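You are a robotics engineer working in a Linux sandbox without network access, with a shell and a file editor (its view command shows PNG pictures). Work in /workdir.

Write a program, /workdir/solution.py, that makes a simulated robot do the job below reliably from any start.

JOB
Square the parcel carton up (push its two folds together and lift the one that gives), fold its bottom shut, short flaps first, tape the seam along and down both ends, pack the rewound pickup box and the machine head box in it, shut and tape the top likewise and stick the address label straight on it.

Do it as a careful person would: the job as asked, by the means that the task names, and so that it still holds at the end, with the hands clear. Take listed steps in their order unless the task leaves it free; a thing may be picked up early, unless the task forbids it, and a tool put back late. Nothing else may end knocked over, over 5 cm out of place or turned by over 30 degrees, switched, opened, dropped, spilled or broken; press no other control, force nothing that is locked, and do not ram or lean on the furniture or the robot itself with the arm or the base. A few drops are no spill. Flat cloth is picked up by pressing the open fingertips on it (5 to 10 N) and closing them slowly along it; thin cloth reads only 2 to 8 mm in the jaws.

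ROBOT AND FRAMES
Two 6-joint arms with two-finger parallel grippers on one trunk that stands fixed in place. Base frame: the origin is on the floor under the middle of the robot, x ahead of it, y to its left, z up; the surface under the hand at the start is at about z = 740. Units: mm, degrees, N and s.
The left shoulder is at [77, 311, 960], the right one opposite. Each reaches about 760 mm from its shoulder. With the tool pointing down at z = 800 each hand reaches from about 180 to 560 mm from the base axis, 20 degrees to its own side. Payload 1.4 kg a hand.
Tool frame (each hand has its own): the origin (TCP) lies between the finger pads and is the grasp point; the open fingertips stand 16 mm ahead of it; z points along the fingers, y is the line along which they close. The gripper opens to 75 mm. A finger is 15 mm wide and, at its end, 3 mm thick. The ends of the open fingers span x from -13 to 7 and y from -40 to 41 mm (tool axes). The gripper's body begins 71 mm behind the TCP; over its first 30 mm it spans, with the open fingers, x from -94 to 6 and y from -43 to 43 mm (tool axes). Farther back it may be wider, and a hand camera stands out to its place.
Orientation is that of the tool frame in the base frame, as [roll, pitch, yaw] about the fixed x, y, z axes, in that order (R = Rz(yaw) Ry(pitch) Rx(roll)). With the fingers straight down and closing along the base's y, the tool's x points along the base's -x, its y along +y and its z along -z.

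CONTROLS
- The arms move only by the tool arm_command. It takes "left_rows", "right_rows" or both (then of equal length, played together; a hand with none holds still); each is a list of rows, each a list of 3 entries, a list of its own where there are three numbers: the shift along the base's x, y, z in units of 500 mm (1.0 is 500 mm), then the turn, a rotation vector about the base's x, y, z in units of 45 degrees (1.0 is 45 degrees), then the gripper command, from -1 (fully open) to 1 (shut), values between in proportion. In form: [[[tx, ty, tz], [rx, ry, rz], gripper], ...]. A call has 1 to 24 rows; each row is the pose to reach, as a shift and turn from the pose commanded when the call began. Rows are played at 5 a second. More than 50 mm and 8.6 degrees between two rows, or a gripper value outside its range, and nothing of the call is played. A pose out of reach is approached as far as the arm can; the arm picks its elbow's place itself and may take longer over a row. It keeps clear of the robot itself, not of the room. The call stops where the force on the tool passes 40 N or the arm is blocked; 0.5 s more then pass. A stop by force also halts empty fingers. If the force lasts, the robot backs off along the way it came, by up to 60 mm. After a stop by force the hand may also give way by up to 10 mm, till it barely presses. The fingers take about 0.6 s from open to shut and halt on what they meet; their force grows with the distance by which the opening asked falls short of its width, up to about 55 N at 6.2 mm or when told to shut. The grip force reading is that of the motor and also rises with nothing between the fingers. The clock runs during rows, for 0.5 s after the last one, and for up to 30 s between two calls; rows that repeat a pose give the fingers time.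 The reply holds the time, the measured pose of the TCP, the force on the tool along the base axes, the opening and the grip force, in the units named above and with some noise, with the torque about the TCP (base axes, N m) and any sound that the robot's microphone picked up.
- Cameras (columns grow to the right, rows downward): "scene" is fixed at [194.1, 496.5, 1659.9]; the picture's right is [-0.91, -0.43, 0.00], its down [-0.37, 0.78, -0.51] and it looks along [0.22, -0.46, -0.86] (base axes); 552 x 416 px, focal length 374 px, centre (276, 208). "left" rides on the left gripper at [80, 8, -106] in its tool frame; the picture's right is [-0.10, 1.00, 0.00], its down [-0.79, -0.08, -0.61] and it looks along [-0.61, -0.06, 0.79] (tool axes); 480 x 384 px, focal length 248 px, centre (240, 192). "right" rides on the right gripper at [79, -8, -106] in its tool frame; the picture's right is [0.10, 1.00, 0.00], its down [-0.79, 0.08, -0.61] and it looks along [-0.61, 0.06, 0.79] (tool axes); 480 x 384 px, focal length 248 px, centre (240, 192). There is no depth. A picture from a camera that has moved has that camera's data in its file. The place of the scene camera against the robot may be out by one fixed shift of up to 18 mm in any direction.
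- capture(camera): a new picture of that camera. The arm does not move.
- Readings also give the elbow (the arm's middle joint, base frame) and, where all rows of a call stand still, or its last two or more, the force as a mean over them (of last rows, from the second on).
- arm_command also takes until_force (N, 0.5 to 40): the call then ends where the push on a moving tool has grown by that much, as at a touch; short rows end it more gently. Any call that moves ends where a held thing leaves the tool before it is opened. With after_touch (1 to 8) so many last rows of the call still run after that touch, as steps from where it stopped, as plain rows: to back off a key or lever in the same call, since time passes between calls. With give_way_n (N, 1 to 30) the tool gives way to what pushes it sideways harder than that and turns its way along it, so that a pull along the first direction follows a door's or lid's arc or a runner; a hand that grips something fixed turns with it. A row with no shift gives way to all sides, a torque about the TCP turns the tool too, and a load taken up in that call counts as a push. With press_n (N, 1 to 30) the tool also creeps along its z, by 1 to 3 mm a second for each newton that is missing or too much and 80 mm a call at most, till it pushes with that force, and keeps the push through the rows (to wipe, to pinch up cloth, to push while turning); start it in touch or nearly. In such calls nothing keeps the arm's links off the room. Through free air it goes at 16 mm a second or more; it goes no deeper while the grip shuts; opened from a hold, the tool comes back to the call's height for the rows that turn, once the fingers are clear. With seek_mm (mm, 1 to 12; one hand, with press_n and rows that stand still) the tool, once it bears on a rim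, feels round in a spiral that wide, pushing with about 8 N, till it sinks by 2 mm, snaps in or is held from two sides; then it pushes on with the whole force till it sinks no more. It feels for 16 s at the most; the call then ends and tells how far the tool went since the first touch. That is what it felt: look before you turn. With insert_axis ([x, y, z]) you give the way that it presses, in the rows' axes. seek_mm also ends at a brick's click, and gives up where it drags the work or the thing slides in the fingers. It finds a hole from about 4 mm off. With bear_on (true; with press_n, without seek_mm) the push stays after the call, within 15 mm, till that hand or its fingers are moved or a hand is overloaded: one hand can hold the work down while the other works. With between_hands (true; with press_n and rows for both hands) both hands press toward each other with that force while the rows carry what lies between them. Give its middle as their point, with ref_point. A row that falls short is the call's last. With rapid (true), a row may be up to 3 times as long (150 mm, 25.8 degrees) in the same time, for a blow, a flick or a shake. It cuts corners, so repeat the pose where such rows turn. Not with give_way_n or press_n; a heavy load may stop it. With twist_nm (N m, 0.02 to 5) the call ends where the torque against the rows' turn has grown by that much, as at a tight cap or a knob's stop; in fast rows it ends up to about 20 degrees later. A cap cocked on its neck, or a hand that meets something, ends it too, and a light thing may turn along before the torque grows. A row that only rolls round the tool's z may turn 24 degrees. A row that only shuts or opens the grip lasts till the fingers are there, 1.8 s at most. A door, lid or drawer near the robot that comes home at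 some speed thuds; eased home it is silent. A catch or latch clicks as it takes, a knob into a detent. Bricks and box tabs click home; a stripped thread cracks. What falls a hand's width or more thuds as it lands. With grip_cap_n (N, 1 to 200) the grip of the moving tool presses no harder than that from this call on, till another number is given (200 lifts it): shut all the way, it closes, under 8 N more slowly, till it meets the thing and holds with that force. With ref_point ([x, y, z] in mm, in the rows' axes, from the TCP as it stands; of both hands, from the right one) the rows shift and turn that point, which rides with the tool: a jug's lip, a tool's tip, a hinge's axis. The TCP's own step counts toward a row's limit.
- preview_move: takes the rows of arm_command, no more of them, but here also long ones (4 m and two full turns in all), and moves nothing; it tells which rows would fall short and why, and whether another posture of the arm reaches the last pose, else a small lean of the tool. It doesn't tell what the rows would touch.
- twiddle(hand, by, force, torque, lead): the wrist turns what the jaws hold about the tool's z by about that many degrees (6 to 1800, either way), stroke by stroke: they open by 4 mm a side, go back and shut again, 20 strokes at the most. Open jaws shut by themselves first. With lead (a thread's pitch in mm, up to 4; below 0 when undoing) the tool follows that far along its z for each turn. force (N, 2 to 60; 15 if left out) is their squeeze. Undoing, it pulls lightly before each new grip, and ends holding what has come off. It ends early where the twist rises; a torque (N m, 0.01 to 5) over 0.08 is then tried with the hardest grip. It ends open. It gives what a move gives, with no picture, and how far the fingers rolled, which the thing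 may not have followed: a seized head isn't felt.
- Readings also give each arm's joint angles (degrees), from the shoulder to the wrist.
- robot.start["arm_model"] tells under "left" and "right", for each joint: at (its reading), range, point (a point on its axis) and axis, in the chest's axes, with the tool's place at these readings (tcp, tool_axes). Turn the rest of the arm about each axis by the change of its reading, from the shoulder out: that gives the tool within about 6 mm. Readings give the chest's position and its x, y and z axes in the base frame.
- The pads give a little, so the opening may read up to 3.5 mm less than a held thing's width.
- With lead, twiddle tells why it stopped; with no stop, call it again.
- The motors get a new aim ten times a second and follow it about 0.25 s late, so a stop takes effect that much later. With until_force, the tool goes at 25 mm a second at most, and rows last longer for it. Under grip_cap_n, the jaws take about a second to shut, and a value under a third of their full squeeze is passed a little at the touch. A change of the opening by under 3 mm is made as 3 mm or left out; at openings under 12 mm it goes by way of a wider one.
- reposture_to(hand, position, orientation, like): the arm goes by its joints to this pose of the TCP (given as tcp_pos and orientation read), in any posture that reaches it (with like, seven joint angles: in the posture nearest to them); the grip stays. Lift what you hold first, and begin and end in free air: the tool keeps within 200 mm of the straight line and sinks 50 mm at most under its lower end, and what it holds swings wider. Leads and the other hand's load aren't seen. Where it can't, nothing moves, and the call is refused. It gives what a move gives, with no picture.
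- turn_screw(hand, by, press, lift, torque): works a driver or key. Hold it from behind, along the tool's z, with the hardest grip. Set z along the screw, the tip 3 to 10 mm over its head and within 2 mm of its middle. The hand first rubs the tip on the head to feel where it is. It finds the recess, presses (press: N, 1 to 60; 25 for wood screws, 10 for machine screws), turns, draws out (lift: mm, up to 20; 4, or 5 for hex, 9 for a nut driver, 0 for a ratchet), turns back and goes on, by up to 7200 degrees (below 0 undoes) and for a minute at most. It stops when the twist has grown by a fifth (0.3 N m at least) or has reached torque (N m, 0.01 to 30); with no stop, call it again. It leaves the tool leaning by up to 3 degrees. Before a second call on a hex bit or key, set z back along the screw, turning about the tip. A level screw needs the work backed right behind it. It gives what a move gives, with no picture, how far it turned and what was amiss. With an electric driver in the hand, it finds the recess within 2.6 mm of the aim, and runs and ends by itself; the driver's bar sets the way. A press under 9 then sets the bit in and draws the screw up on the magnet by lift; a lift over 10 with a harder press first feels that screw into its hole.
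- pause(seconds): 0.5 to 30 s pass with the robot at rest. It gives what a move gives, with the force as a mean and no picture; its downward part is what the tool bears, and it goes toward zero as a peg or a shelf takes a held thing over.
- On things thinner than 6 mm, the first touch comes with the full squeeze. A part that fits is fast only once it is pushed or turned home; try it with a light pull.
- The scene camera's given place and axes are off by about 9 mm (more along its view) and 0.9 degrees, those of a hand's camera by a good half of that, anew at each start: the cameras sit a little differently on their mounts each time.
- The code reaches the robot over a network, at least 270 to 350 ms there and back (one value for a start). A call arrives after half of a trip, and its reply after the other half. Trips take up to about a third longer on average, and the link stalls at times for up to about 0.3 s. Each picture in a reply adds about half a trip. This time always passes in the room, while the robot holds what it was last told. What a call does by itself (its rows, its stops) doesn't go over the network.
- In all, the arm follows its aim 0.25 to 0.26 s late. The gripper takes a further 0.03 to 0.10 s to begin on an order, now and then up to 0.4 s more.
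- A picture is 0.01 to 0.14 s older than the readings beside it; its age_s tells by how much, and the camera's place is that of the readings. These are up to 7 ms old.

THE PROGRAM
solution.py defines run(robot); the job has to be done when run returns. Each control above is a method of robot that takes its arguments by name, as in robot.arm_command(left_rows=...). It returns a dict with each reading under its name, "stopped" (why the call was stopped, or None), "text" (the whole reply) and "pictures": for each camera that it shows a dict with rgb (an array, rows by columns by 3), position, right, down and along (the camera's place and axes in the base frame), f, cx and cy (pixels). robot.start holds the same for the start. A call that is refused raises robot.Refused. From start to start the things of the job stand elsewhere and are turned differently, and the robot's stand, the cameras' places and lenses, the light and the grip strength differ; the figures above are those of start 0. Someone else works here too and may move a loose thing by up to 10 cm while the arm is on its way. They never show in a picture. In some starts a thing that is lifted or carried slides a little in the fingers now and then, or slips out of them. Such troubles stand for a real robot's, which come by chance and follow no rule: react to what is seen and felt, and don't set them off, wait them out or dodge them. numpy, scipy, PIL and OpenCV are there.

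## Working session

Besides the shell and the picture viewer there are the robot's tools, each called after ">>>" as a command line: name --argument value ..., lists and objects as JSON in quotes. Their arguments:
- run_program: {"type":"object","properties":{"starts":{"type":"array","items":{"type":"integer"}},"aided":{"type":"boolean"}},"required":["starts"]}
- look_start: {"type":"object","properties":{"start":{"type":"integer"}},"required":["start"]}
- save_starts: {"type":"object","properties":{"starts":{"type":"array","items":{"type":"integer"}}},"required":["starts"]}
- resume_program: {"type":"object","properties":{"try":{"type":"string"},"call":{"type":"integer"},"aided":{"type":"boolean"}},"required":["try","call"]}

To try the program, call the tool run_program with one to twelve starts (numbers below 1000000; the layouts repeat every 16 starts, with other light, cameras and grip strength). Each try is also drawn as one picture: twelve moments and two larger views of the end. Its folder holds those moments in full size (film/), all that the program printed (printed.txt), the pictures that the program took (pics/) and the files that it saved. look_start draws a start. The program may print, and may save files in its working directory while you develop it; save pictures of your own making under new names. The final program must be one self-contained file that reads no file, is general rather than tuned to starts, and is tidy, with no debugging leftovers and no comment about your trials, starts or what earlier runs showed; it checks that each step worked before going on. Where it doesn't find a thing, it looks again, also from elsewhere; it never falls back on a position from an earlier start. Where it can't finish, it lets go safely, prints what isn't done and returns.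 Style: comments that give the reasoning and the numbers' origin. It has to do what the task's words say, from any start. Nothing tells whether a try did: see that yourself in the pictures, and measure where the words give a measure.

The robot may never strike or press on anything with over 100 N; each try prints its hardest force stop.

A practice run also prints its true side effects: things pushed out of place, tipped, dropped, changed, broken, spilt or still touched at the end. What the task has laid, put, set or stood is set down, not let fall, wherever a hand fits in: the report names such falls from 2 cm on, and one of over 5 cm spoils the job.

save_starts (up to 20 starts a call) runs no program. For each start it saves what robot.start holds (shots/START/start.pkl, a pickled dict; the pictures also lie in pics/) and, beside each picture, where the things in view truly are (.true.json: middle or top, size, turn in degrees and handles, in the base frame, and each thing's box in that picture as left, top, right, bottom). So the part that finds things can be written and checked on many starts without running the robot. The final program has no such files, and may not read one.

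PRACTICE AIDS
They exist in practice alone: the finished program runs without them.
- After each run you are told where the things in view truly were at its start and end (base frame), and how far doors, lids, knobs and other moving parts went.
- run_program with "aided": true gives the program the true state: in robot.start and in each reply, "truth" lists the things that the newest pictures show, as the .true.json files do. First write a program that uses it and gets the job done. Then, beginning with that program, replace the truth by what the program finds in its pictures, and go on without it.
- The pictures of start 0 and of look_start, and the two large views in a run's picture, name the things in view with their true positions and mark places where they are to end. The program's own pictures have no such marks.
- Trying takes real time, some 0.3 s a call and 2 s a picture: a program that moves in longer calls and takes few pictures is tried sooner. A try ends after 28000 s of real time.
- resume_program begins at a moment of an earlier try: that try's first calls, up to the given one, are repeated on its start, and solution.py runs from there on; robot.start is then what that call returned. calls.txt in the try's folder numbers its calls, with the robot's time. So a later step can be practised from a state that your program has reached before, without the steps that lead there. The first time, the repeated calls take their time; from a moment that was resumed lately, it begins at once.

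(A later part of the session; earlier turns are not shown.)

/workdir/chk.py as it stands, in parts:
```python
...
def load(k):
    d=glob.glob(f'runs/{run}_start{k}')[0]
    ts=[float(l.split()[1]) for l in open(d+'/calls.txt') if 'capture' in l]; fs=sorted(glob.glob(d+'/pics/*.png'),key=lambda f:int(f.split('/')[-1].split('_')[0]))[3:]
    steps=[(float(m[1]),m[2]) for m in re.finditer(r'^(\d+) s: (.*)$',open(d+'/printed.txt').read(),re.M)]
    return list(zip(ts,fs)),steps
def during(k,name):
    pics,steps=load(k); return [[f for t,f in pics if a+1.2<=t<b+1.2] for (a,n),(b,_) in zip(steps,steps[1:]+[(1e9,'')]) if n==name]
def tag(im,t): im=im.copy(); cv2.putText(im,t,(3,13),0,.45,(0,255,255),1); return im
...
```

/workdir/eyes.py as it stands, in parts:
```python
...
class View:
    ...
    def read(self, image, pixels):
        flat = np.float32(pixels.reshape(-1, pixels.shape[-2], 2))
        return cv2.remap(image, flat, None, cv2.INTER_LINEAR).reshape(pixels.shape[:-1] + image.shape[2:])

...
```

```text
truly, at the end (base frame, mm): parcel carton middle [414.0, -73.0, 792.0], turned -55.0 degrees; address label middle [386.0, -114.0, 845.0], turned -146.0 degrees; red tape gun middle [506.0, -443.0, 769.0], turned -13.0 degrees; polishing cloth middle [396.0, -680.0, 758.0], its own corners [[330.0, -616.0, 741.0], [301.0, -696.0, 763.0], [452.0, -676.0, 741.0], [421.0, -574.0, 741.0]], 25% lying open; parcel carton right top flap middle [393.0, -178.0, 839.0], turned to 89.8 degrees (shut 90.0, open 0.0); parcel carton back wall middle [288.0, -161.0, 792.0], turned to 90.3 degrees (shut 90.0, open 0.0); parcel carton back top flap middle [319.0, -139.0, 843.0], turned to 89.9 degrees (shut 90.0, open 0.0); olive work board middle [512.0, 260.0, 746.0],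 turned -84.0 degrees; parcel carton front top flap middle [383.0, -95.0, 843.0], turned to 90.1 degrees (shut 90.0, open 0.0); label feeder middle [605.0, 269.0, 789.0], turned -84.0 degrees; parcel carton left wall middle [287.0, -25.0, 792.0], turned to 89.7 degrees (shut 90.0, open 0.0); parcel carton left top flap middle [309.0, -56.0, 839.0], turned to 89.8 degrees (shut 90.0, open 0.0); carton leaflet middle [691.0, -92.0, 873.0], turned -88.0 degrees
truly, parts that move: parcel carton front bottom flap turns from 90 (shut) to 0 (open) degrees: 0 at the start, -1.5 to 90.3 on the way, 90 at the end; parcel carton left bottom flap turns from 90 (shut) to 0 (open) degrees: 0 at the start, 0 to 133.2 on the way, 89.7 at the end; parcel carton back bottom flap turns from 90 (shut) to 0 (open) degrees: 0 at the start, -14.7 to 90.3 on the way, 90 at the end; parcel carton left wall turns from 90 (shut) to 0 (open) degrees: 2 at the start, 2 to 135 on the way, 89.7 at the end; parcel carton back wall turns from 90 (shut) to 0 (open) degrees: 178 at the start, 45 to 178 on the way, 90.3 at the end; parcel carton front top flap turns from 90 (shut) to 0 (open) degrees: 0 at the start, -19.1 to 90.3 on the way, 90.1 at the end; parcel carton left top flap turns from 90 (shut) to 0 (open) degrees: 0 at the start, 0 to 129 on the way, 89.8 at the end; parcel carton back top flap turns from 90 (shut) to 0 (open) degrees: 0 at the start, -5.8 to 90.3 on the way, 89.9 at the end
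61 s: turn gun
89 s: square up
189 s: stand up
236 s: flare far
263 s: fold short left
292 s: fold short right
321 s: shut
408 s: tape
527 s: check strip
553 s: swing
581 s: roll over
620 s: stand up
666 s: flare far
691 s: pack
741 s: pack
790 s: fold short left
818 s: fold short right
851 s: shut
934 s: tape
1053 s: check strip
1079 s: stick label
1135 s: press label
1208 s: move gun
The parcel is packed, taped and labelled.

start 215: the program ran to its end; ended at 1391 s after 671 calls; force stops 0; side effects: none; picture: runs/106_start215/film.png
truly, at the start (base frame, mm): parcel carton middle [463.0, -60.0, 742.0], turned -76.0 degrees; rewound pickup box middle [531.0, 327.0, 772.0], turned -8.0 degrees; parcel carton inside top [420.0, -71.0, 818.0], turned -76.0 degrees; machine head box middle [519.0, 238.0, 769.0], turned -8.0 degrees; address label middle [679.0, 261.0, 827.0], turned -98.0 degrees; parcel carton left bottom flap middle [372.0, -47.0, 748.0], turned to 0.0 degrees (shut 90.0, open 0.0); parcel carton front bottom flap middle [377.0, -82.0, 742.0], turned to 0.0 degrees (shut 90.0, open 0.0); parcel carton left wall middle [455.0, -26.0, 748.0], turned to 2.0 degrees (shut 90.0, open 0.0); parcel carton back bottom flap middle [415.0, -227.0, 751.0], turned to 0.0 degrees (shut 90.0, open 0.0); parcel carton back wall middle [501.0, -205.0, 751.0], turned to 178.0 degrees (shut 90.0, open 0.0); parcel carton left top flap middle [537.0, -4.0, 748.0], turned to 0.0 degrees (shut 90.0, open 0.0); parcel carton front top flap middle [549.0, -37.0, 742.0], turned to 0.0 degrees (shut 90.0, open 0.0); parcel carton back top flap middle [587.0, -183.0, 751.0], turned to 0.0 degrees (shut 90.0, open 0.0); red tape gun middle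 [482.0, -392.0, 769.0], turned 6.0 degrees
truly, at the end (base frame, mm): address label middle [407.0, -103.0, 845.0], turned -143.0 degrees; red tape gun middle [481.0, -393.0, 769.0], turned 6.0 degrees; parcel carton right wall middle [440.0, -194.0, 792.0], turned to 89.6 degrees (shut 90.0, open 0.0); parcel carton right top flap middle [417.0, -164.0, 839.0], turned to 89.7 degrees (shut 90.0, open 0.0); parcel carton back wall middle [312.0, -152.0, 792.0], turned to 90.4 degrees (shut 90.0, open 0.0); polishing cloth middle [496.0, -680.0, 758.0], its own corners [[430.0, -616.0, 741.0], [402.0, -696.0, 763.0], [552.0, -676.0, 741.0], [521.0, -574.0, 741.0]], 25% lying open; parcel carton back top flap middle [342.0, -129.0, 843.0], turned to 89.9 degrees (shut 90.0, open 0.0); parcel carton front top flap middle [403.0, -81.0, 843.0], turned to 90.1 degrees (shut 90.0, open 0.0); parcel carton left top flap middle [328.0, -47.0, 839.0], turned to 89.7 degrees (shut 90.0, open 0.0); parcel carton left wall middle [304.0, -17.0, 792.0], turned to 89.6 degrees (shut 90.0, open 0.0); olive work board middle [613.0, 270.0, 746.0], turned -98.0 degrees; label feeder middle [705.0, 258.0, 789.0], turned -98.0 degrees; carton leaflet middle [780.0, -161.0, 873.0], turned -85.0 degrees
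truly, parts that move: parcel carton left bottom flap turns from 90 (shut) to 0 (open) degrees: 0 at the start, 0 to 131.8 on the way, 89.7 at the end; parcel carton front bottom flap turns from 90 (shut) to 0 (open) degrees: 0 at the start, -1.5 to 90.3 on the way, 90 at the end; parcel carton left wall turns from 90 (shut) to 0 (open) degrees: 2 at the start, 2 to 135 on the way, 89.6 at the end; parcel carton back bottom flap turns from 90 (shut) to 0 (open) degrees: 0 at the start, -14.9 to 90.3 on the way, 90 at the end; parcel carton back wall turns from 90 (shut) to 0 (open) degrees: 178 at the start, 45 to 178 on the way, 90.4 at the end; parcel carton left top flap turns from 90 (shut) to 0 (open) degrees: 0 at the start, -1.1 to 128.6 on the way, 89.7 at the end; parcel carton front top flap turns from 90 (shut) to 0 (open) degrees: 0 at the start, -18.5 to 90.3 on the way, 90.1 at the end; parcel carton back top flap turns from 90 (shut) to 0 (open) degrees: 0 at the start, -26.3 to 90.3 on the way, 89.9 at the end
56 s: turn gun
81 s: square up
155 s: stand up
207 s: flare far
235 s: fold short left
267 s: fold short right
297 s: shut
385 s: tape
500 s: check strip
525 s: swing
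554 s: roll over
593 s: stand up
638 s: flare far
664 s: bring to spot
693 s: flare near
723 s: pack
    Moved: the machine head box has been moved
730 s: pack
    Trouble: the left hand has missed the machine head box
756 s: regroup
773 s: pack
    Trouble: the left hand has missed the machine head box
802 s: regroup
822 s: pack
863 s: pack
910 s: pack
957 s: fold short left
986 s: fold short right
1013 s: shut
1097 s: tape
1212 s: check strip
1235 s: stick label
1291 s: press label
1367 s: move gun
The parcel is packed, taped and labelled.

start 216: the program ran to its end; ended at 1609 s after 726 calls; force stops 0; side effects: none; picture: runs/106_start216/film.png
truly, at the start (base frame, mm): rewound pickup box middle [594.0, 130.0, 772.0], turned 28.0 degrees; parcel carton inside top [512.0, -234.0, 818.0], turned -112.0 degrees; machine head box middle [635.0, 50.0, 769.0], turned 28.0 degrees; address label middle [752.0, 162.0, 827.0], turned -62.0 degrees; parcel carton back bottom flap middle [415.0, -356.0, 751.0], turned to 0.0 degrees (shut 90.0, open 0.0); parcel carton front bottom flap middle [471.0, -217.0, 742.0], turned to 0.0 degrees (shut 90.0, open 0.0); parcel carton left bottom flap middle [488.0, -186.0, 748.0], turned to 0.0 degrees (shut 90.0, open 0.0); parcel carton back wall middle [497.0, -389.0, 751.0], turned to 178.0 degrees (shut 90.0, open 0.0); parcel carton left wall middle [567.0, -218.0, 748.0], turned to 2.0 degrees (shut 90.0, open 0.0); parcel carton back top flap middle [580.0, -423.0, 751.0], turned to 0.0 degrees (shut 90.0, open 0.0); parcel carton front top flap middle [636.0, -284.0, 742.0], turned to 0.0 degrees (shut 90.0, open 0.0); parcel carton left top flap middle [645.0, -250.0, 748.0], turned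 to 0.0 degrees (shut 90.0, open 0.0)
truly, at the end (base frame, mm): address label middle [426.0, -112.0, 845.0], turned -138.0 degrees; red tape gun middle [590.0, -592.0, 769.0], turned 0.0 degrees; polishing cloth middle [596.0, -830.0, 758.0], its own corners [[530.0, -766.0, 741.0], [501.0, -846.0, 763.0], [652.0, -826.0, 741.0], [621.0, -724.0, 741.0]], 25% lying open; parcel carton right top flap middle [480.0, -213.0, 839.0], turned to 89.7 degrees (shut 90.0, open 0.0); parcel carton back wall middle [373.0, -208.0, 792.0], turned to 90.0 degrees (shut 90.0, open 0.0); parcel carton left wall middle [357.0, -73.0, 792.0], turned to 90.0 degrees (shut 90.0, open 0.0); parcel carton back top flap middle [402.0, -183.0, 843.0], turned to 89.9 degrees (shut 90.0, open 0.0); parcel carton left top flap middle [382.0, -102.0, 839.0], turned to 89.7 degrees (shut 90.0, open 0.0)
truly, parts that move: parcel carton back bottom flap turns from 90 (shut) to 0 (open) degrees: 0 at the start, -12.1 to 90.3 on the way, 90 at the end; parcel carton front bottom flap turns from 90 (shut) to 0 (open) degrees: 0 at the start, -26.6 to 90.3 on the way, 90 at the end; parcel carton left bottom flap turns from 90 (shut) to 0 (open) degrees: 0 at the start, 0 to 135.1 on the way, 89.7 at the end; parcel carton back wall turns from 90 (shut) to 0 (open) degrees: 178 at the start, 45 to 178 on the way, 90 at the end; parcel carton left wall turns from 90 (shut) to 0 (open) degrees: 2 at the start, 2 to 135 on the way, 90 at the end; parcel carton back top flap turns from 90 (shut) to 0 (open) degrees: 0 at the start, -0.4 to 90.3 on the way, 89.9 at the end; parcel carton front top flap turns from 90 (shut) to 0 (open) degrees: 0 at the start, -14.9 to 90.3 on the way, 90.1 at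 the end; parcel carton left top flap turns from 90 (shut) to 0 (open) degrees: 0 at the start, 0 to 131.4 on the way, 89.7 at the end
55 s: turn gun
88 s: square up
256 s: stand up
307 s: flare far
337 s: bring to spot
366 s: flare near
397 s: bring to spot
426 s: flare near
454 s: fold short left
486 s: fold short right
519 s: shut
606 s: tape
729 s: check strip
756 s: swing
789 s: roll over
831 s: stand up
883 s: flare far
911 s: pack
983 s: pack
1027 s: pack
1064 s: pack
1123 s: fold short left
1154 s: fold short right
1185 s: shut
1276 s: tape
1403 s: check strip
1428 s: stick label
1504 s: press label
1580 s: move gun
The parcel is packed, taped and labelled.

start 217: the program ran to its end; ended at 1313 s after 608 calls; force stops 0; side effects: none; picture: runs/106_start217/film.png
truly, at the start (base frame, mm): parcel carton middle [551.0, -177.0, 742.0], turned -94.0 degrees; rewound pickup box middle [479.0, 205.0, 772.0], turned -15.0 degrees; parcel carton inside top [506.0, -174.0, 818.0], turned -94.0 degrees; machine head box middle [455.0, 118.0, 769.0], turned -15.0 degrees; address label middle [617.0, 120.0, 827.0], turned -105.0 degrees; parcel carton left bottom flap middle [468.0, -136.0, 748.0], turned to 0.0 degrees (shut 90.0, open 0.0); parcel carton front bottom flap middle [462.0, -171.0, 742.0], turned to 0.0 degrees (shut 90.0, open 0.0); parcel carton back bottom flap middle [452.0, -320.0, 751.0], turned to 0.0 degrees (shut 90.0, open 0.0); parcel carton left wall middle [553.0, -142.0, 748.0], turned to 2.0 degrees (shut 90.0, open 0.0); parcel carton back wall middle [541.0, -326.0, 751.0], turned to 178.0 degrees (shut 90.0, open 0.0); parcel carton left top flap middle [638.0, -147.0, 748.0], turned to 0.0 degrees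 (shut 90.0, open 0.0); parcel carton front top flap middle [639.0, -183.0, 742.0], turned to 0.0 degrees (shut 90.0, open 0.0); parcel carton back top flap middle [629.0, -332.0, 751.0], turned to 0.0 degrees (shut 90.0, open 0.0); olive work board middle [552.0, 138.0, 746.0], turned -105.0 degrees
truly, at the end (base frame, mm): parcel carton middle [465.0, -67.0, 792.0], turned -49.0 degrees; address label middle [445.0, -111.0, 845.0], turned -139.0 degrees; red tape gun middle [576.0, -531.0, 769.0], turned 0.0 degrees; polishing cloth middle [596.0, -780.0, 758.0], its own corners [[530.0, -716.0, 741.0], [501.0, -796.0, 763.0], [652.0, -776.0, 741.0], [621.0, -674.0, 741.0]], 25% lying open; parcel carton right top flap middle [455.0, -173.0, 839.0], turned to 89.7 degrees (shut 90.0, open 0.0); olive work board middle [552.0, 138.0, 746.0], turned -105.0 degrees; parcel carton left wall middle [333.0, -33.0, 792.0], turned to 89.9 degrees (shut 90.0, open 0.0); parcel carton left top flap middle [359.0, -62.0, 839.0], turned to 89.7 degrees (shut 90.0, open 0.0); parcel carton back top flap middle [378.0, -143.0, 843.0], turned to 89.8 degrees (shut 90.0, open 0.0); label feeder middle [642.0, 113.0, 789.0], turned -105.0 degrees; parcel carton front top flap middle [436.0, -92.0, 843.0], turned to 90.0 degrees (shut 90.0, open 0.0)
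truly, parts that move: parcel carton left bottom flap turns from 90 (shut) to 0 (open) degrees: 0 at the start, 0 to 131.3 on the way, 89.7 at the end; parcel carton front bottom flap turns from 90 (shut) to 0 (open) degrees: 0 at the start, -1.5 to 90.3 on the way, 90 at the end; parcel carton back bottom flap turns from 90 (shut) to 0 (open) degrees: 0 at the start, -16.6 to 90.3 on the way, 90 at the end; parcel carton left wall turns from 90 (shut) to 0 (open) degrees: 2 at the start, 2 to 135 on the way, 89.9 at the end; parcel carton back wall turns from 90 (shut) to 0 (open) degrees: 178 at the start, 45 to 178 on the way, 90.1 at the end; parcel carton left top flap turns from 90 (shut) to 0 (open) degrees: 0 at the start, 0 to 129.8 on the way, 89.7 at the end; parcel carton front top flap turns from 90 (shut) to 0 (open) degrees: 0 at the start, -12.1 to 90.1 on the way, 90 at the end; parcel carton back top flap turns from 90 (shut) to 0 (open) degrees: 0 at the start, -25 to 90.3 on the way, 89.8 at the end
52 s: turn gun
81 s: square up
187 s: stand up
245 s: flare far
278 s: fold short left
310 s: fold short right
341 s: shut
429 s: tape
547 s: check strip
572 s: swing
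601 s: roll over
642 s: stand up
690 s: flare far
717 s: pack
774 s: pack
    Moved: the rewound pickup box has been moved
784 s: pack
832 s: flare near
860 s: fold short left
888 s: fold short right
915 s: shut
1002 s: tape
1127 s: check strip
1153 s: stick label
1208 s: press label
1283 s: move gun
The parcel is packed, taped and labelled.

start 218: the program ran to its end; ended at 1488 s after 694 calls; force stops 0; side effects: none; picture: runs/106_start218/film.png
truly, at the start (base frame, mm): parcel carton middle [404.0, -71.0, 742.0], turned -86.0 degrees; rewound pickup box middle [610.0, 256.0, 772.0], turned -147.0 degrees; parcel carton inside top [360.0, -75.0, 818.0], turned -86.0 degrees; machine head box middle [561.0, 332.0, 769.0], turned -147.0 degrees; address label middle [456.0, 210.0, 827.0], turned 123.0 degrees; parcel carton front bottom flap middle [316.0, -78.0, 742.0], turned to 0.0 degrees (shut 90.0, open 0.0); parcel carton left bottom flap middle [317.0, -43.0, 748.0], turned to 0.0 degrees (shut 90.0, open 0.0); parcel carton left wall middle [402.0, -36.0, 748.0], turned to 2.0 degrees (shut 90.0, open 0.0); parcel carton back bottom flap middle [327.0, -228.0, 751.0], turned to 0.0 degrees (shut 90.0, open 0.0); parcel carton back wall middle [416.0, -221.0, 751.0], turned to 178.0 degrees (shut 90.0, open 0.0); label feeder middle [434.0, 195.0, 789.0], turned 123.0 degrees; parcel carton left top flap middle [486.0, -30.0, 748.0], turned to 0.0 degrees (shut 90.0, open 0.0); parcel carton front top flap middle [493.0, -65.0, 742.0], turned to 0.0 degrees (shut 90.0, open 0.0); parcel carton back top flap middle [504.0, -214.0, 751.0], turned to 0.0 degrees (shut 90.0, open 0.0); olive work board middle [512.0, 246.0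, 746.0], turned 123.0 degrees; carton leaflet middle [722.0, -218.0, 873.0], turned -85.0 degrees
truly, at the end (base frame, mm): address label middle [438.0, -111.0, 845.0], turned 172.0 degrees; red tape gun middle [373.0, -522.0, 769.0], turned -2.0 degrees; polishing cloth middle [446.0, -730.0, 758.0], its own corners [[380.0, -666.0, 741.0], [351.0, -746.0, 763.0], [502.0, -726.0, 741.0], [471.0, -624.0, 741.0]], 25% lying open; label feeder middle [434.0, 195.0, 789.0], turned 123.0 degrees; olive work board middle [512.0, 246.0, 746.0], turned 123.0 degrees; parcel carton right wall middle [457.0, -191.0, 792.0], turned to 89.6 degrees (shut 90.0, open 0.0); parcel carton left wall middle [483.0, 31.0, 792.0], turned to 89.6 degrees (shut 90.0, open 0.0); parcel carton left top flap middle [479.0, -6.0, 839.0], turned to 89.8 degrees (shut 90.0, open 0.0); parcel carton right top flap middle [462.0, -153.0, 839.0], turned to 89.8 degrees (shut 90.0, open 0.0); parcel carton back top flap middle [432.0, -76.0, 843.0], turned to 90.0 degrees (shut 90.0, open 0.0); parcel carton back wall middle [394.0, -71.0, 792.0], turned to 90.4 degrees (shut 90.0, open 0.0)
truly, parts that move: parcel carton front bottom flap turns from 90 (shut) to 0 (open) degrees: 0 at the start, -1.5 to 90.3 on the way, 90 at the end; parcel carton left bottom flap turns from 90 (shut) to 0 (open) degrees: 0 at the start, 0 to 133.2 on the way, 89.7 at the end; parcel carton left wall turns from 90 (shut) to 0 (open) degrees: 2 at the start, 2 to 135 on the way, 89.6 at the end; parcel carton back bottom flap turns from 90 (shut) to 0 (open) degrees: 0 at the start, -15.8 to 90.3 on the way, 90 at the end; parcel carton back wall turns from 90 (shut) to 0 (open) degrees: 178 at the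 start, 45 to 178 on the way, 90.4 at the end; parcel carton left top flap turns from 90 (shut) to 0 (open) degrees: 0 at the start, -1.4 to 130.5 on the way, 89.8 at the end; parcel carton front top flap turns from 90 (shut) to 0 (open) degrees: 0 at the start, -12.3 to 90.3 on the way, 90.1 at the end; parcel carton back top flap turns from 90 (shut) to 0 (open) degrees: 0 at the start, -25.9 to 90.3 on the way, 90 at the end
59 s: turn gun
88 s: square up
217 s: stand up
270 s: flare far
298 s: fold short left
329 s: fold short right
360 s: shut
448 s: tape
573 s: check strip
599 s: swing
627 s: roll over
667 s: stand up
719 s: flare far
746 s: bring to spot
773 s: flare near
804 s: pack
839 s: pack
891 s: pack
928 s: pack
975 s: fold short left
1004 s: fold short right
1031 s: shut
1119 s: tape
1240 s: check strip
1265 s: stick label
1385 s: press label
1462 s: move gun
The parcel is packed, taped and labelled.

start 221: the program ran to its end; ended at 2014 s after 825 calls; force stops 0; side effects: none; picture: runs/106_start221/film.png
truly, at the start (base frame, mm): parcel carton middle [493.0, -21.0, 742.0], turned -90.0 degrees; rewound pickup box middle [606.0, 382.0, 772.0], turned -90.0 degrees; parcel carton inside top [448.0, -21.0, 818.0], turned -90.0 degrees; machine head box middle [516.0, 382.0, 769.0], turned -90.0 degrees; address label middle [561.0, 227.0, 827.0], turned 180.0 degrees; parcel carton front bottom flap middle [404.0, -21.0, 742.0], turned to 0.0 degrees (shut 90.0, open 0.0); parcel carton left bottom flap middle [408.0, 15.0, 748.0], turned to 0.0 degrees (shut 90.0, open 0.0); parcel carton back bottom flap middle [404.0, -170.0, 751.0], turned to 0.0 degrees (shut 90.0, open 0.0); parcel carton left wall middle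 [493.0, 14.0, 748.0], turned to 2.0 degrees (shut 90.0, open 0.0); parcel carton back wall middle [493.0, -171.0, 751.0], turned to 178.0 degrees (shut 90.0, open 0.0); parcel carton left top flap middle [578.0, 14.0, 748.0], turned to 0.0 degrees (shut 90.0, open 0.0); parcel carton front top flap middle [582.0, -21.0, 742.0], turned to 0.0 degrees (shut 90.0, open 0.0); parcel carton back top flap middle [582.0, -171.0, 751.0], turned to 0.0 degrees (shut 90.0, open 0.0); label feeder middle [561.0, 201.0, 789.0], turned 180.0 degrees
truly, at the end (base frame, mm): rewound pickup box middle [606.0, 382.0, 772.0], turned -90.0 degrees; machine head box middle [516.0, 382.0, 769.0], turned -90.0 degrees; address label middle [561.0, 227.0, 827.0], turned 180.0 degrees; red tape gun middle [483.0, -541.0, 769.0], turned 30.0 degrees
truly, parts that move: parcel carton front bottom flap turns from 90 (shut) to 0 (open) degrees: 0 at the start, 0 to 5.5 on the way, 1.2 at the end; parcel carton left bottom flap turns from 90 (shut) to 0 (open) degrees: 0 at the start, 0 to 0 on the way, 0 at the end; parcel carton back bottom flap turns from 90 (shut) to 0 (open) degrees: 0 at the start, 0 to 1.6 on the way, 1.6 at the end; parcel carton left wall turns from 90 (shut) to 0 (open) degrees: 2 at the start, 2 to 135 on the way, 115 at the end; parcel carton back wall turns from 90 (shut) to 0 (open) degrees: 178 at the start, 45 to 178 on the way, 65 at the end; parcel carton left top flap turns from 90 (shut) to 0 (open) degrees: 0 at the start, 0 to 5.7 on the way, 1.3 at the end; parcel carton front top flap turns from 90 (shut) to 0 (open) degrees: 0 at the start, 0 to 0.1 on the way, 0.1 at the end; parcel carton back top flap turns from 90 (shut) to 0 (open) degrees: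 0 at the start, -2.5 to 0.5 on the way, -1.1 at the end
62 s: turn gun
92 s: square up
250 s: square up
    Trouble: the carton is not seen
257 s: regroup
    Trouble: the carton is not found
337 s: regroup
    Trouble: the carton is not found
419 s: regroup
    Trouble: the carton is not found
503 s: regroup
    Trouble: the carton is not found
601 s: regroup
    Trouble: the carton is not found
695 s: regroup
    Trouble: the carton is not found
777 s: regroup
    Trouble: the carton is not found
856 s: regroup
    Trouble: the carton is not found
940 s: regroup
    Trouble: the carton is not found
1027 s: regroup
    Trouble: the carton is not found
1116 s: regroup
    Trouble: the carton is not found
1192 s: regroup
    Trouble: the carton is not found
1278 s: regroup
    Trouble: the carton is not found
1372 s: regroup
    Trouble: the carton is not found
1456 s: regroup
    Trouble: the carton is not found
1552 s: regroup
    Trouble: the carton is not found
1639 s: regroup
    Trouble: the carton is not found
1729 s: regroup
    Trouble: the carton is not found
1821 s: regroup
    Trouble: the carton is not found
1905 s: regroup
    Trouble: the carton is not found
Giving up: regroup does not succeed
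Not done: squaring the carton up; shutting and taping its bottom; packing the rewound pickup box; packing the machine head box; shutting and taping its top; sticking the label on; putting the tape gun back

start 223: the program ran to its end; ended at 1403 s after 647 calls; force stops 0; side effects: none; picture: runs/106_start223/film.png
truly, at the start (base frame, mm): parcel carton middle [468.0, -90.0, 742.0], turned -68.0 degrees; rewound pickup box middle [516.0, 191.0, 772.0], turned 80.0 degrees; parcel carton inside top [427.0, -107.0, 818.0], turned -68.0 degrees; machine head box middle [604.0, 175.0, 769.0], turned 80.0 degrees; address label middle [588.0, 335.0, 827.0], turned -10.0 degrees; parcel carton left bottom flap middle [376.0, -89.0, 748.0], turned to 0.0 degrees (shut 90.0, open 0.0); parcel carton front bottom flap middle [386.0, -123.0, 742.0], turned to 0.0 degrees (shut 90.0, open 0.0); parcel carton left wall middle [455.0, -57.0, 748.0], turned to 2.0 degrees (shut 90.0, open 0.0); olive work board middle [576.0, 270.0, 746.0], turned -10.0 degrees; parcel carton back bottom flap middle [442.0, -262.0, 751.0], turned to 0.0 degrees (shut 90.0, open 0.0); parcel carton left top flap middle [533.0, -25.0, 748.0], turned to 0.0 degrees (shut 90.0, open 0.0); label feeder middle [593.0, 361.0, 789.0], turned -10.0 degrees; parcel carton front top flap middle [550.0, -57.0, 742.0], turned to 0.0 degrees (shut 90.0, open 0.0); parcel carton back wall middle [524.0, -229.0, 751.0], turned to 178.0 degrees (shut 90.0, open 0.0); parcel carton back top flap middle [606.0, -195.0, 751.0], turned to 0.0 degrees (shut 90.0, open 0.0)
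truly, at the end (base frame, mm): address label middle [327.0, -120.0, 845.0], turned -144.0 degrees; red tape gun middle [545.0, -471.0, 769.0], turned -5.0 degrees; polishing cloth middle [546.0, -680.0, 758.0], its own corners [[480.0, -616.0, 741.0], [451.0, -696.0, 763.0], [602.0, -676.0, 741.0], [571.0, -574.0, 741.0]], 25% lying open; parcel carton right wall middle [438.0, -220.0, 792.0], turned to 89.8 degrees (shut 90.0, open 0.0); parcel carton right top flap middle [415.0, -190.0, 839.0], turned to 89.7 degrees (shut 90.0, open 0.0); parcel carton back wall middle [310.0, -177.0, 792.0], turned to 90.2 degrees (shut 90.0, open 0.0); parcel carton back top flap middle [340.0, -154.0, 843.0], turned to 89.9 degrees (shut 90.0, open 0.0); label feeder middle [593.0, 361.0, 789.0], turned -10.0 degrees; olive work board middle [576.0, 270.0, 746.0], turned -10.0 degrees; parcel carton front top flap middle [401.0, -107.0, 843.0], turned to 90.0 degrees (shut 90.0, open 0.0); parcel carton left wall middle [303.0, -42.0, 792.0], turned to 89.8 degrees (shut 90.0, open 0.0); parcel carton left top flap middle [326.0, -72.0, 839.0], turned to 89.7 degrees (shut 90.0, open 0.0)
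truly, parts that move: parcel carton left bottom flap turns from 90 (shut) to 0 (open) degrees: 0 at the start, 0 to 133 on the way, 89.7 at the end; parcel carton front bottom flap turns from 90 (shut) to 0 (open) degrees: 0 at the start, -1.5 to 90.3 on the way, 90 at the end; parcel carton left wall turns from 90 (shut) to 0 (open) degrees: 2 at the start, 2 to 135 on the way, 89.8 at the end; parcel carton back bottom flap turns from 90 (shut) to 0 (open) degrees: 0 at the start, -30.2 to 90.3 on the way, 90 at the end; parcel carton left top flap turns from 90 (shut) to 0 (open) degrees: 0 at the start, -0.1 to 129.7 on the way, 89.7 at the end; parcel carton front top flap turns from 90 (shut) to 0 (open) degrees: 0 at the start, -12.2 to 90.3 on the way, 90 at the end; parcel carton back wall turns from 90 (shut) to 0 (open) degrees: 178 at the start, 45 to 178 on the way, 90.2 at the end; parcel carton back top flap turns from 90 (shut) to 0 (open) degrees: 0 at the start, -4.2 to 90.3 on the way, 89.9 at the end
58 s: turn gun
    Trouble: stopped in row 4 (right hand): the held thing left the tool; the commanded pose is now the measured one
79 s: regroup
97 s: move gun
122 s: square up
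227 s: stand up
282 s: flare far
310 s: fold short left
342 s: fold short right
372 s: shut
460 s: tape
583 s: check strip
609 s: swing
643 s: roll over
684 s: stand up
734 s: flare far
761 s: pack
814 s: pack
853 s: pack
902 s: fold short left
933 s: fold short right
961 s: shut
1046 s: tape
1170 s: check strip
1198 s: stick label
1279 s: press label
1356 s: move gun
1380 s: move gun
The parcel is packed, taped and labelled.
```

```bash
cd /workdir; for d in runs/106_*; do [ -d $d ] && { echo "##### $d"; cut -c1-200 $d/printed.txt | head -20; }; done; cat chk.py
```

```text
##### runs/106_start209
57 s: turn gun
84 s: square up
200 s: stand up
255 s: flare far
283 s: fold short left
315 s: fold short right
348 s: shut
440 s: tape
561 s: check strip
588 s: swing
621 s: roll over
663 s: stand up
710 s: flare far
759 s: pack
803 s: pack
862 s: pack
900 s: pack
    Moved: the machine head box has been moved
919 s: pack
966 s: fold short left
##### runs/106_start210
64 s: turn gun
96 s: square up
    Trouble: the carton has not opened
204 s: regroup
224 s: square up
    Trouble: a fingertip has slipped over its fold
324 s: regroup
347 s: square up
456 s: square up
518 s: stand up
569 s: flare far
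600 s: fold short left
630 s: fold short right
663 s: shut
750 s: tape
869 s: check strip
894 s: swing
925 s: roll over
963 s: stand up
1012 s: flare far
##### runs/106_start212
54 s: turn gun
84 s: square up
    Trouble: a fingertip has slipped over its fold
155 s: regroup
174 s: square up
253 s: stand up
303 s: flare far
330 s: fold short left
359 s: fold short right
388 s: shut
475 s: tape
594 s: check strip
619 s: swing
648 s: roll over
688 s: stand up
732 s: flare far
758 s: pack
809 s: pack
843 s: pack
897 s: fold short left
##### runs/106_start213
62 s: turn gun
90 s: square up
217 s: stand up
268 s: flare far
297 s: fold short left
328 s: fold short right
357 s: shut
447 s: tape
572 s: check strip
598 s: swing
627 s: roll over
669 s: stand up
715 s: flare far
742 s: pack
775 s: pack
827 s: pack
    Moved: the machine head box has been moved
840 s: pack
    Moved: the machine head box has been moved
852 s: pack
##### runs/106_start214
61 s: turn gun
89 s: square up
189 s: stand up
236 s: flare far
263 s: fold short left
292 s: fold short right
321 s: shut
408 s: tape
527 s: check strip
553 s: swing
581 s: roll over
620 s: stand up
666 s: flare far
691 s: pack
741 s: pack
790 s: fold short left
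818 s: fold short right
851 s: shut
934 s: tape
1053 s: check strip
##### runs/106_start215
56 s: turn gun
81 s: square up
155 s: stand up
207 s: flare far
235 s: fold short left
267 s: fold short right
297 s: shut
385 s: tape
500 s: check strip
525 s: swing
554 s: roll over
593 s: stand up
638 s: flare far
664 s: bring to spot
693 s: flare near
723 s: pack
    Moved: the machine head box has been moved
730 s: pack
    Trouble: the left hand has missed the machine head box
756 s: regroup
##### runs/106_start216
55 s: turn gun
88 s: square up
256 s: stand up
307 s: flare far
337 s: bring to spot
366 s: flare near
397 s: bring to spot
426 s: flare near
454 s: fold short left
486 s: fold short right
519 s: shut
606 s: tape
729 s: check strip
756 s: swing
789 s: roll over
831 s: stand up
883 s: flare far
911 s: pack
983 s: pack
1027 s: pack
##### runs/106_start217
52 s: turn gun
81 s: square up
187 s: stand up
245 s: flare far
278 s: fold short left
310 s: fold short right
341 s: shut
429 s: tape
547 s: check strip
572 s: swing
601 s: roll over
642 s: stand up
690 s: flare far
717 s: pack
774 s: pack
    Moved: the rewound pickup box has been moved
784 s: pack
832 s: flare near
860 s: fold short left
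888 s: fold short right
##### runs/106_start218
59 s: turn gun
88 s: square up
217 s: stand up
270 s: flare far
298 s: fold short left
329 s: fold short right
360 s: shut
448 s: tape
573 s: check strip
599 s: swing
627 s: roll over
667 s: stand up
719 s: flare far
746 s: bring to spot
773 s: flare near
804 s: pack
839 s: pack
891 s: pack
928 s: pack
975 s: fold short left
##### runs/106_start220
57 s: turn gun
85 s: square up
    Trouble: stopped in row 3 (left hand): the arm was blocked (hand on something outside); the commanded pose is now the measured one
208 s: regroup
228 s: square up
    Trouble: stopped in row 4 (left hand): the arm was blocked (hand on something outside); the commanded pose is now the measured one
330 s: regroup
349 s: square up
    Trouble: stopped in row 4 (left hand): the arm was blocked (hand on something outside); the commanded pose is now the measured one
476 s: regroup
499 s: square up
649 s: stand up
701 s: flare far
733 s: flare near
765 s: fold short left
795 s: fold short right
829 s: shut
916 s: tape
1042 s: check strip
1071 s: swing
##### runs/106_start221
62 s: turn gun
92 s: square up
250 s: square up
    Trouble: the carton is not seen
257 s: regroup
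    Trouble: the carton is not found
337 s: regroup
    Trouble: the carton is not found
419 s: regroup
    Trouble: the carton is not found
503 s: regroup
    Trouble: the carton is not found
601 s: regroup
    Trouble: the carton is not found
695 s: regroup
    Trouble: the carton is not found
777 s: regroup
    Trouble: the carton is not found
856 s: regroup
    Trouble: the carton is not found
##### runs/106_start223
58 s: turn gun
    Trouble: stopped in row 4 (right hand): the held thing left the tool; the commanded pose is now the measured one
79 s: regroup
97 s: move gun
122 s: square up
227 s: stand up
282 s: flare far
310 s: fold short left
342 s: fold short right
372 s: shut
460 s: tape
583 s: check strip
609 s: swing
643 s: roll over
684 s: stand up
734 s: flare far
761 s: pack
814 s: pack
853 s: pack
902 s: fold short left
"""sheets for checking unaided runs: python chk.py run mode starts..."""
import sys,glob,re,json,cv2,numpy as np
run,mode=sys.argv[1:3]; starts=sys.argv[3:] or sorted(d.split('start')[1] for d in glob.glob(f'runs/{run}_*'))
def load(k):
    d=glob.glob(f'runs/{run}_start{k}')[0]
    ts=[float(l.split()[1]) for l in open(d+'/calls.txt') if 'capture' in l]; fs=sorted(glob.glob(d+'/pics/*.png'),key=lambda f:int(f.split('/')[-1].split('_')[0]))[3:]
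    steps=[(float(m[1]),m[2]) for m in re.finditer(r'^(\d+) s: (.*)$',open(d+'/printed.txt').read(),re.M)]
    return list(zip(ts,fs)),steps
def during(k,name):
    pics,steps=load(k); return [[f for t,f in pics if a+1.2<=t<b+1.2] for (a,n),(b,_) in zip(steps,steps[1:]+[(1e9,'')]) if n==name]
def tag(im,t): im=im.copy(); cv2.putText(im,t,(3,13),0,.45,(0,255,255),1); return im
def around(f,size,last=None):
    im=cv2.imread(f); c=json.load(open(f[:-3]+'json')); P=np.array(last,float)-c['position']; u=int(c['cx']+c['f']*(P@c['right'])/(P@c['along'])); v=int(c['cy']+c['f']*(P@c['down'])/(P@c['along']))
    im=cv2.copyMakeBorder(im,size,size,size,size,0); return im[v:v+2*size,u:u+2*size]
def spot(f):
    """the parcel's place from the left glance's aim"""
    c=json.load(open(f[:-3]+'json')); p,a=np.array(c['position']),np.array(c['along']); return p+a*(845-p[2])/a[2]
rows=[]
for k in starts:
    row=[]; checks=during(k,'check strip')
    if mode=='tape':
        for fs in checks[-2:] if len(checks)<3 else (checks[0],checks[-1]):
            for cam in 'left','right':
                f=[f for f in fs if cam in f][-1]; row.append(tag(cv2.resize(np.uint8(255*(cv2.imread(f)[:260,90:420]/255)**.55),(190,150),interpolation=cv2.INTER_AREA),f'{k} {cam}'))
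    else:
        c=np.mean([spot([f for f in checks[-1] if cam in f][-1]) for cam in('left','right')],0)
        f=[f for f in during(k,'fold short left')[-1] if 'right' in f][0]; row.append(tag(cv2.resize(cv2.imread(f),(250,200),interpolation=cv2.INTER_AREA),k))
        f=[f for f in during(k,'pack')[-1] if 'scene' in f][-1]; row.append(cv2.resize(around(f,55,c),(200,200),interpolation=cv2.INTER_CUBIC))
        f=[f for f in during(k,'press label')[-1] if 'scene' in f][-1]; row.append(cv2.resize(around(f,65,c),(200,200),interpolation=cv2.INTER_CUBIC))
    rows.append(np.hstack(row))
if len(rows)%2: rows.append(rows[0]*0)
cv2.imwrite('v/a.png',np.vstack([np.hstack(rows[i:i+2]) for i in range(0,len(rows),2)]))
```

View /workdir/runs/106_start221/film.png

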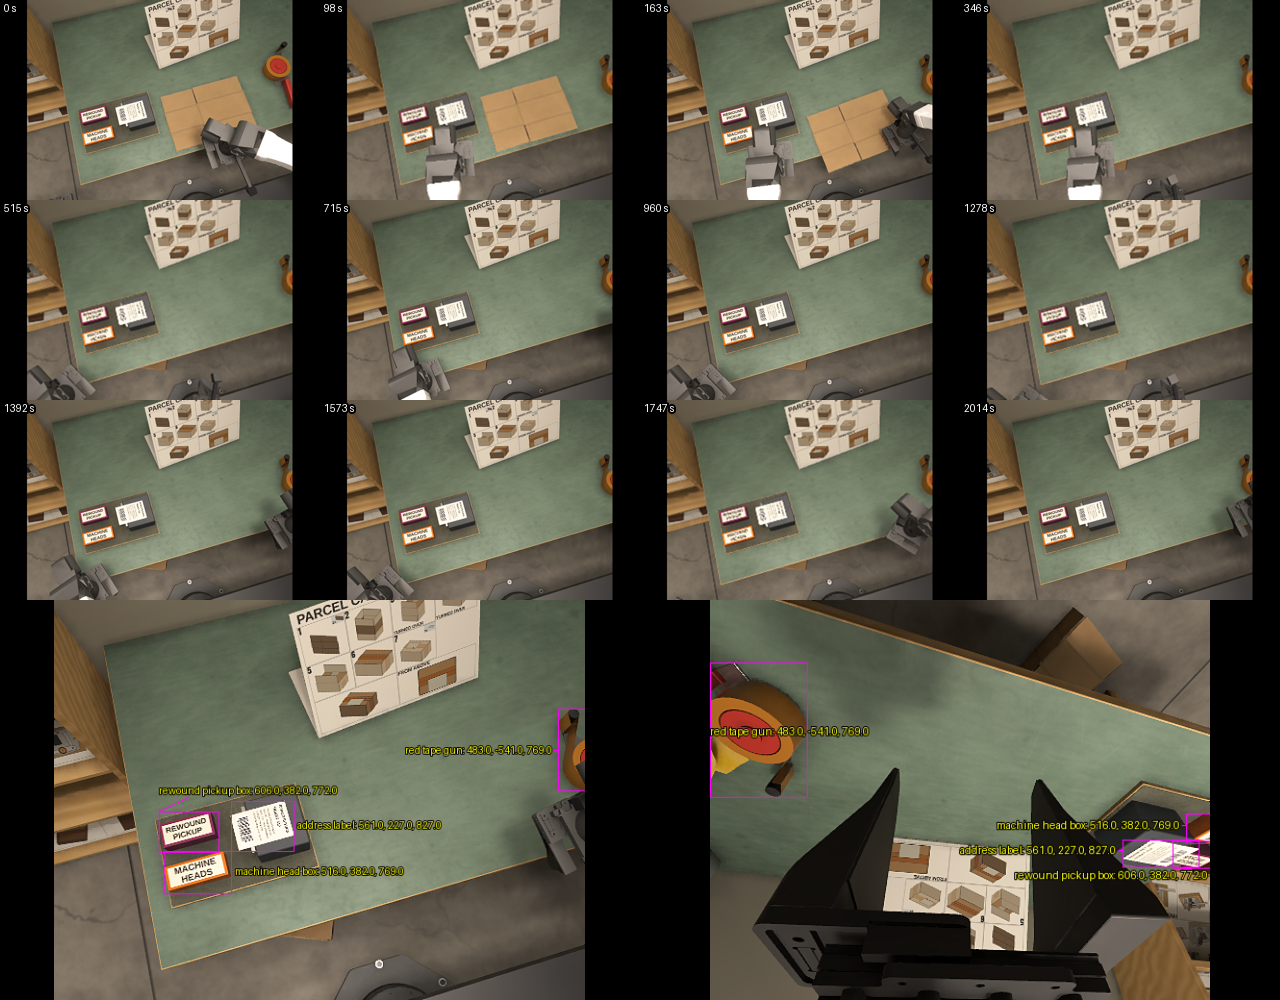

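```bash
cd /workdir && export OMP_NUM_THREADS=1 && python - <<'EOF'
import sys,cv2,numpy as np
sys.argv=['x','106','none','213']
src=open('chk.py').read().split('rows=[]')[0]; exec(src)
fs=during('213','stick label')[0]; print(fs)
ims=[tag(cv2.resize(cv2.imread(f),(400,320)),f.split('/')[-1]) for f in fs][-9:]
while len(ims)%3: ims.append(ims[0]*0)
cv2.imwrite('v/l.png',np.vstack([np.hstack(ims[i:i+3]) for i in range(0,len(ims),3)]))
pics,_=load('221'); fs=[f for t,f in pics if 200<t<300]; print([(t,f[-14:]) for t,f in pics if 90<t<300])
ims=[tag(cv2.resize(cv2.imread(f),(400,320)),f.split('/')[-1]) for f in fs][:9]
while len(ims)%3: ims.append(ims[0]*0)
cv2.imwrite('v/c.png',np.vstack([np.hstack(ims[i:i+3]) for i in range(0,len(ims),3)]))
EOF
awk '$2>1290 && $2<1367' runs/106_start213/calls.txt | cut -c1-170; grep -n "    def stick_label" -B62 -A75 job.py
```

```text
['runs/106_start213/pics/645_scene.png', 'runs/106_start213/pics/646_right.png', 'runs/106_start213/pics/653_scene.png', 'runs/106_start213/pics/658_left.png']
[(92.6, '/051_scene.png'), (93.2, '/052_right.png'), (106.3, '/058_scene.png'), (106.9, '/059_right.png'), (120.9, '/068_scene.png'), (136.9, '/073_scene.png'), (137.4, '/074_right.png'), (152.8, '/083_scene.png'), (162.9, '/087_scene.png'), (163.5, '/088_right.png'), (174.1, '/095_scene.png'), (188.0, '/102_scene.png'), (188.6, 's/103_left.png'), (189.2, '/104_right.png'), (250.2, '/136_scene.png'), (257.6, '/139_scene.png'), (258.1, '/140_right.png'), (273.1, '/150_scene.png'), (285.0, 's/157_left.png')]
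598 1290.6 s arm_command
599 1292.1 s arm_command
600 1292.5 s capture
601 1293.4 s preview_move
602 1293.8 s preview_move
603 1298.5 s arm_command
604 1304.6 s arm_command
605 1307.2 s arm_command
606 1307.6 s capture
607 1308.1 s capture
608 1311.7 s arm_command
609 1313.3 s arm_command
610 1316.2 s arm_command
611 1322.0 s arm_command
612 1327.6 s arm_command
613 1331.7 s arm_command
614 1332.0 s capture
615 1332.6 s preview_move
616 1338.4 s arm_command
617 1341.2 s arm_command
618 1342.7 s arm_command
619 1343.2 s capture
620 1345.0 s preview_move
621 1350.8 s arm_command
622 1354.6 s arm_command
623 1358.1 s arm_command
624 1359.8 s arm_command
625 1361.6 s arm_command
626 1363.2 s arm_command
627 1365.0 s arm_command
628 1365.3 s preview_move
1057-        if found.inside > .65 and self.in_carton(V(*found.values[:2], 0)):
1058-            self.goods[name] = self.goods[name]._replace(p=V(*found.values[:2], TABLE))
1059-            self.count_packed(name)
1060-        elif np.linalg.norm(self.carton.c - before) > 45:
1061-            self.packed.remove(name)
1062-            self.lost.add(name)
1063-            raise Trouble(f'the {name} may have been put beside the carton')
1064-
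1065-    def count_packed(self, name):
1066-        """The next box goes beside this one, with 12 mm between them for a finger."""
1067-        self.packed += [name] * (name not in self.packed)
1068-        self.things.pop(name, None)
1069-        self.landmarks.pop(name, None)
1070-        y = (self.goods[name].p - self.carton.c) @ self.carton.R[:, 1]
1071-        self.beside = np.clip(y - 63 * np.sign(y), -38, 38)
1072-
1073-    def bring_near(self, name, packers):
1074-        """Sets a box down, on the table or the board, where one of these hands and grips can take it."""
1075-        size, board = GOODS[name], self.things['board'][0]
1076-        places = np.random.default_rng(self.setbacks).uniform((self.edge + 25, -220, 0), (680, 400, 360), (5000, 3))
1077-        axes = Rotation.from_euler('z', places[:, 2:], degrees=True).as_matrix()
1078-
1079-        def corners(scale):
1080-            outline = np.array(grid((-.5, 0, .5), (-.5, .5), (0,))) * size * (*scale, 0)
1081-            return (places * V(1, 1, 0) + Z * (TABLE + 6))[:, None] + outline @ np.swapaxes(axes, 1, 2)
1082-
1083-        on_board = box_distance(corners((.6, .9)), board).max(1) < 0
1084-        outside = corners((1.15, 1.8)) + Z * 14 * on_board[:, None, None]
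1085-        free = (clearance(outside, 0, self.room(name), 0) > 5) & (corners((.6, 1))[..., 0].min(1) > self.edge)
1086-        places = [Pose(V(x, y, TABLE + size[2] + board.size[2] * up), R)
1087-                  for (x, y, _), R, up in zip(places[free], axes[free], on_board[free])]
1088-        # Stretched beyond 500 mm, an arm is least sure of its place.
1089-        then = np.max([self.rate_taking(name, hand, grip, places)
1090-                       - [max(np.linalg.norm((box.p - BASE[hand])[:2]) - 500, 0) / 10 for box in places] for hand, grip in packers], 0)
1091-        good = np.flatnonzero(then > then.max() - 8)
1092-        places, then = [places[i] for i in good], then[good]
1093-
1094-        def first(hand, grip):
1095-            lean, _, along, _, aslant = grip
1096-            return self.rate_taking(name, hand, grip)[0], abs(lean) / 12 + abs(along) / 10 + abs(aslant) / 3
1097-
1098-        def best_place(hand, grip):
1099-            score, cost = first(hand, grip)
1100-            there = np.minimum(then, self.rate_taking(name, hand, grip[:4], places))
1101-            merit = (min(score, there.max()) + there - cost
1102-                     - [np.linalg.norm(box.p - self.goods[name].p) / 150 for box in places])
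1103-            return merit.max(), min(score, there[merit.argmax()]), merit.argmax(), hand, grip
1104-
1105-        options = grid(HANDS, grid((-15, 0, 15, 28, 40, 50), (0,), (0, -25), (0, 180), (0, -12, 12)))
1106-        options.sort(key=lambda option: -np.subtract(*first(*option)))
1107-        options = [(hand, grip) for hand, grip in options[:12]
1108-                   if self.route(hand, self.taking(hand, self.goods[name], grip)[0], self.room()) is not None] or options
1109-        _, score, place, hand, grip = max(best_place(*option) for option in options[:8])
1110-        place = places[place]
1111-        self.planned(hand, best_place, (*place.p, azimuth(place.R[:, 0]), *grip), score)
1112-        self.park(OTHER[hand], self.goods[name].p, place.p, ways=self.taking(hand, place, grip))
1113-        self.take_box(hand, name, grip)
1114-        self.put_box(hand, [Pose(place.p + Z * 28, place.R), place])
1115-        self.look_at(name, hand)
1116-
1117-    # ------------------------------------------------------------ the label
1118-
1119:    def stick_label(self):
1120-        """Peels the label off by the end that overhangs the feeder's lip, and lays it on a long flap."""
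1121-        def grip(skew, roll, tilt, back=0):
1122-            """In the label's frame, x toward the feeder. The lip lies 20 mm from the free end."""
1123-            tip = V(-43 - 6.5 * abs(sin(skew)), -np.clip(skew / 60, -1, 1) * 20, 0) - heading(skew) * back
1124-            return Pose(*at_tip(tip, tool(skew, tilt, roll))[:2])
1125-
1126-        def target(along, flap, turn):
1127-            return Pose(self.carton.top(along, flap * 27), self.carton.R @ Rz(turn))
1128-
1129-        def peeling(skew, roll, tilt, *_):
1130-            near, at = (Way(*within(self.label, grip(skew, roll, tilt, back)), 30) for back in (45, 0))
1131-            return [near, at, Way(at.p + self.label.R @ V(-30, 0, 50), at.R, 0)]
1132-
1133-        def laid(skew, roll, tilt, *place):
1134-            course = laying(target(*place), grip(skew, roll, tilt))
1135-            return [course[0], raised(course[2], 9), raised(course[3], 9)]
1136-
1137-        def labelling(skew, roll, tilt, *lay):
1138-            return peeling(skew, roll, tilt) + laid(skew, roll, *lay)
1139-
1140-        def ease(hand):
1141-            """Of each grip, the room that its best way of peeling and its best way of laying leave."""
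1142-            return np.minimum(*[self.rate(hand, [path(*g, *o) for g in grips for o in ways], self.room('carton', 'overhang'),
1143-                                          [self.carton.block(CARD)]).reshape(len(grips), -1).max(1)
1144-                                for path, ways in ((peeling, grid(tilts)), (laid, lays))])
1145-
1146-        def cost(skew, roll, tilt, laid_tilt, along, *_):
1147-            """The nearer the fingers are to level, the less the label is bent."""
1148-            return abs(skew) / 30 + (70 - tilt) / 10 + (80 - laid_tilt) / 2.5 + abs(along) / 25
1149-
1150-        # Coming from the side, the finger's straight edge has to face the feeder.
1151-        grips = [(skew, roll) for skew, roll in grid(range(-105, 106, 15), (90, -90)) if skew * roll <= 0]
1152-        tilts, lays = (45, 58, 70), grid((55, 68, 80), (-36, 0, 36), (1, -1), (0, 180))
1153-        for last in False, False, False, True:
1154-            room = {hand: ease(hand) for hand in HANDS}
1155-            hand = max(HANDS, key=lambda hand: min(room[hand].max(), 10))
1156-            if last or room[hand].max() > 6:
1157-                break
1158-            self.swing(azimuth(self.carton.R[:, 0]) - 25)
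1159-        options = [(*g, tilt, *lay) for g, mm in zip(grips, room[hand]) if mm > min(room[hand].max(), 22) - 5
1160-                   for tilt in tilts for lay in lays]
1161-        skew, roll, tilt, laid_tilt, *place = option = self.plan(
1162-            hand, labelling, options, self.room('carton', 'overhang'), [self.carton.block(CARD)], cost)
1163-        self.park(OTHER[hand], self.carton.c, self.label.p, ways=labelling(*option)[2:4])
1164-        self.go(hand, peeling(*option)[0])
1165-        self.confirm('feeder', hand)
1166-        self.move(hand, *peeling(*option)[:2], step=10)
1167-        self.note('at label')
1168-        self.grip(hand, 0)
1169-        self.move(hand, peeling(*option)[2], step=6)
1170-        self.landmarks.pop('feeder', None)
1171-        self.things.pop('overhang', None)
1172-        self.note('peeled')
1173-        self.lay_label(hand, grip(skew, roll, tilt), grip(skew, roll, laid_tilt), target(*place))
1174-
1175-    def lay_label(self, hand, taken, hold, goal):
1176-        """The label hardly sticks till it is pressed, and is laid anew if it is askew. It clings to the
1177-        finger, too, so the other hand presses on it while that leaves."""
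1178-        corners = np.array(grid((-57, 57), (-38, 38), (0,))) - np.outer([0, 0, 1, 1], Z * 70)
1179-        aim = goal
1180-        for last in False, False, True:
1181-            course = laying(aim, hold)
1182-            self.carries[hand] = (corners - taken.p) @ taken.R, np.zeros(4)
1183-            self.go(hand, course[0])
1184-            self.carries[hand] = None
1185-            self.move(hand, *course[1:], step=8)
1186-            label = self.see_laid_label(hand, goal)
1187-            self.note('laid')
1188-            ends = (label.p + np.outer((-57, 57), label.R[:, 0]) - self.carton.c) @ self.carton.R
1189-            if last or (abs(ends[:, :2]) < HALF[:2] - (2, 39)).all() and label.R[:, 0] @ goal.R[:, 0] > cos(2.5):
1190-                break
1191-            self.park(OTHER[hand], goal.p, ways=course)
1192-            self.move(hand, *course[::-1], step=10)
1193-            aim = within(goal, within(inverse(label), aim))
1194-        self.label_on = label
```

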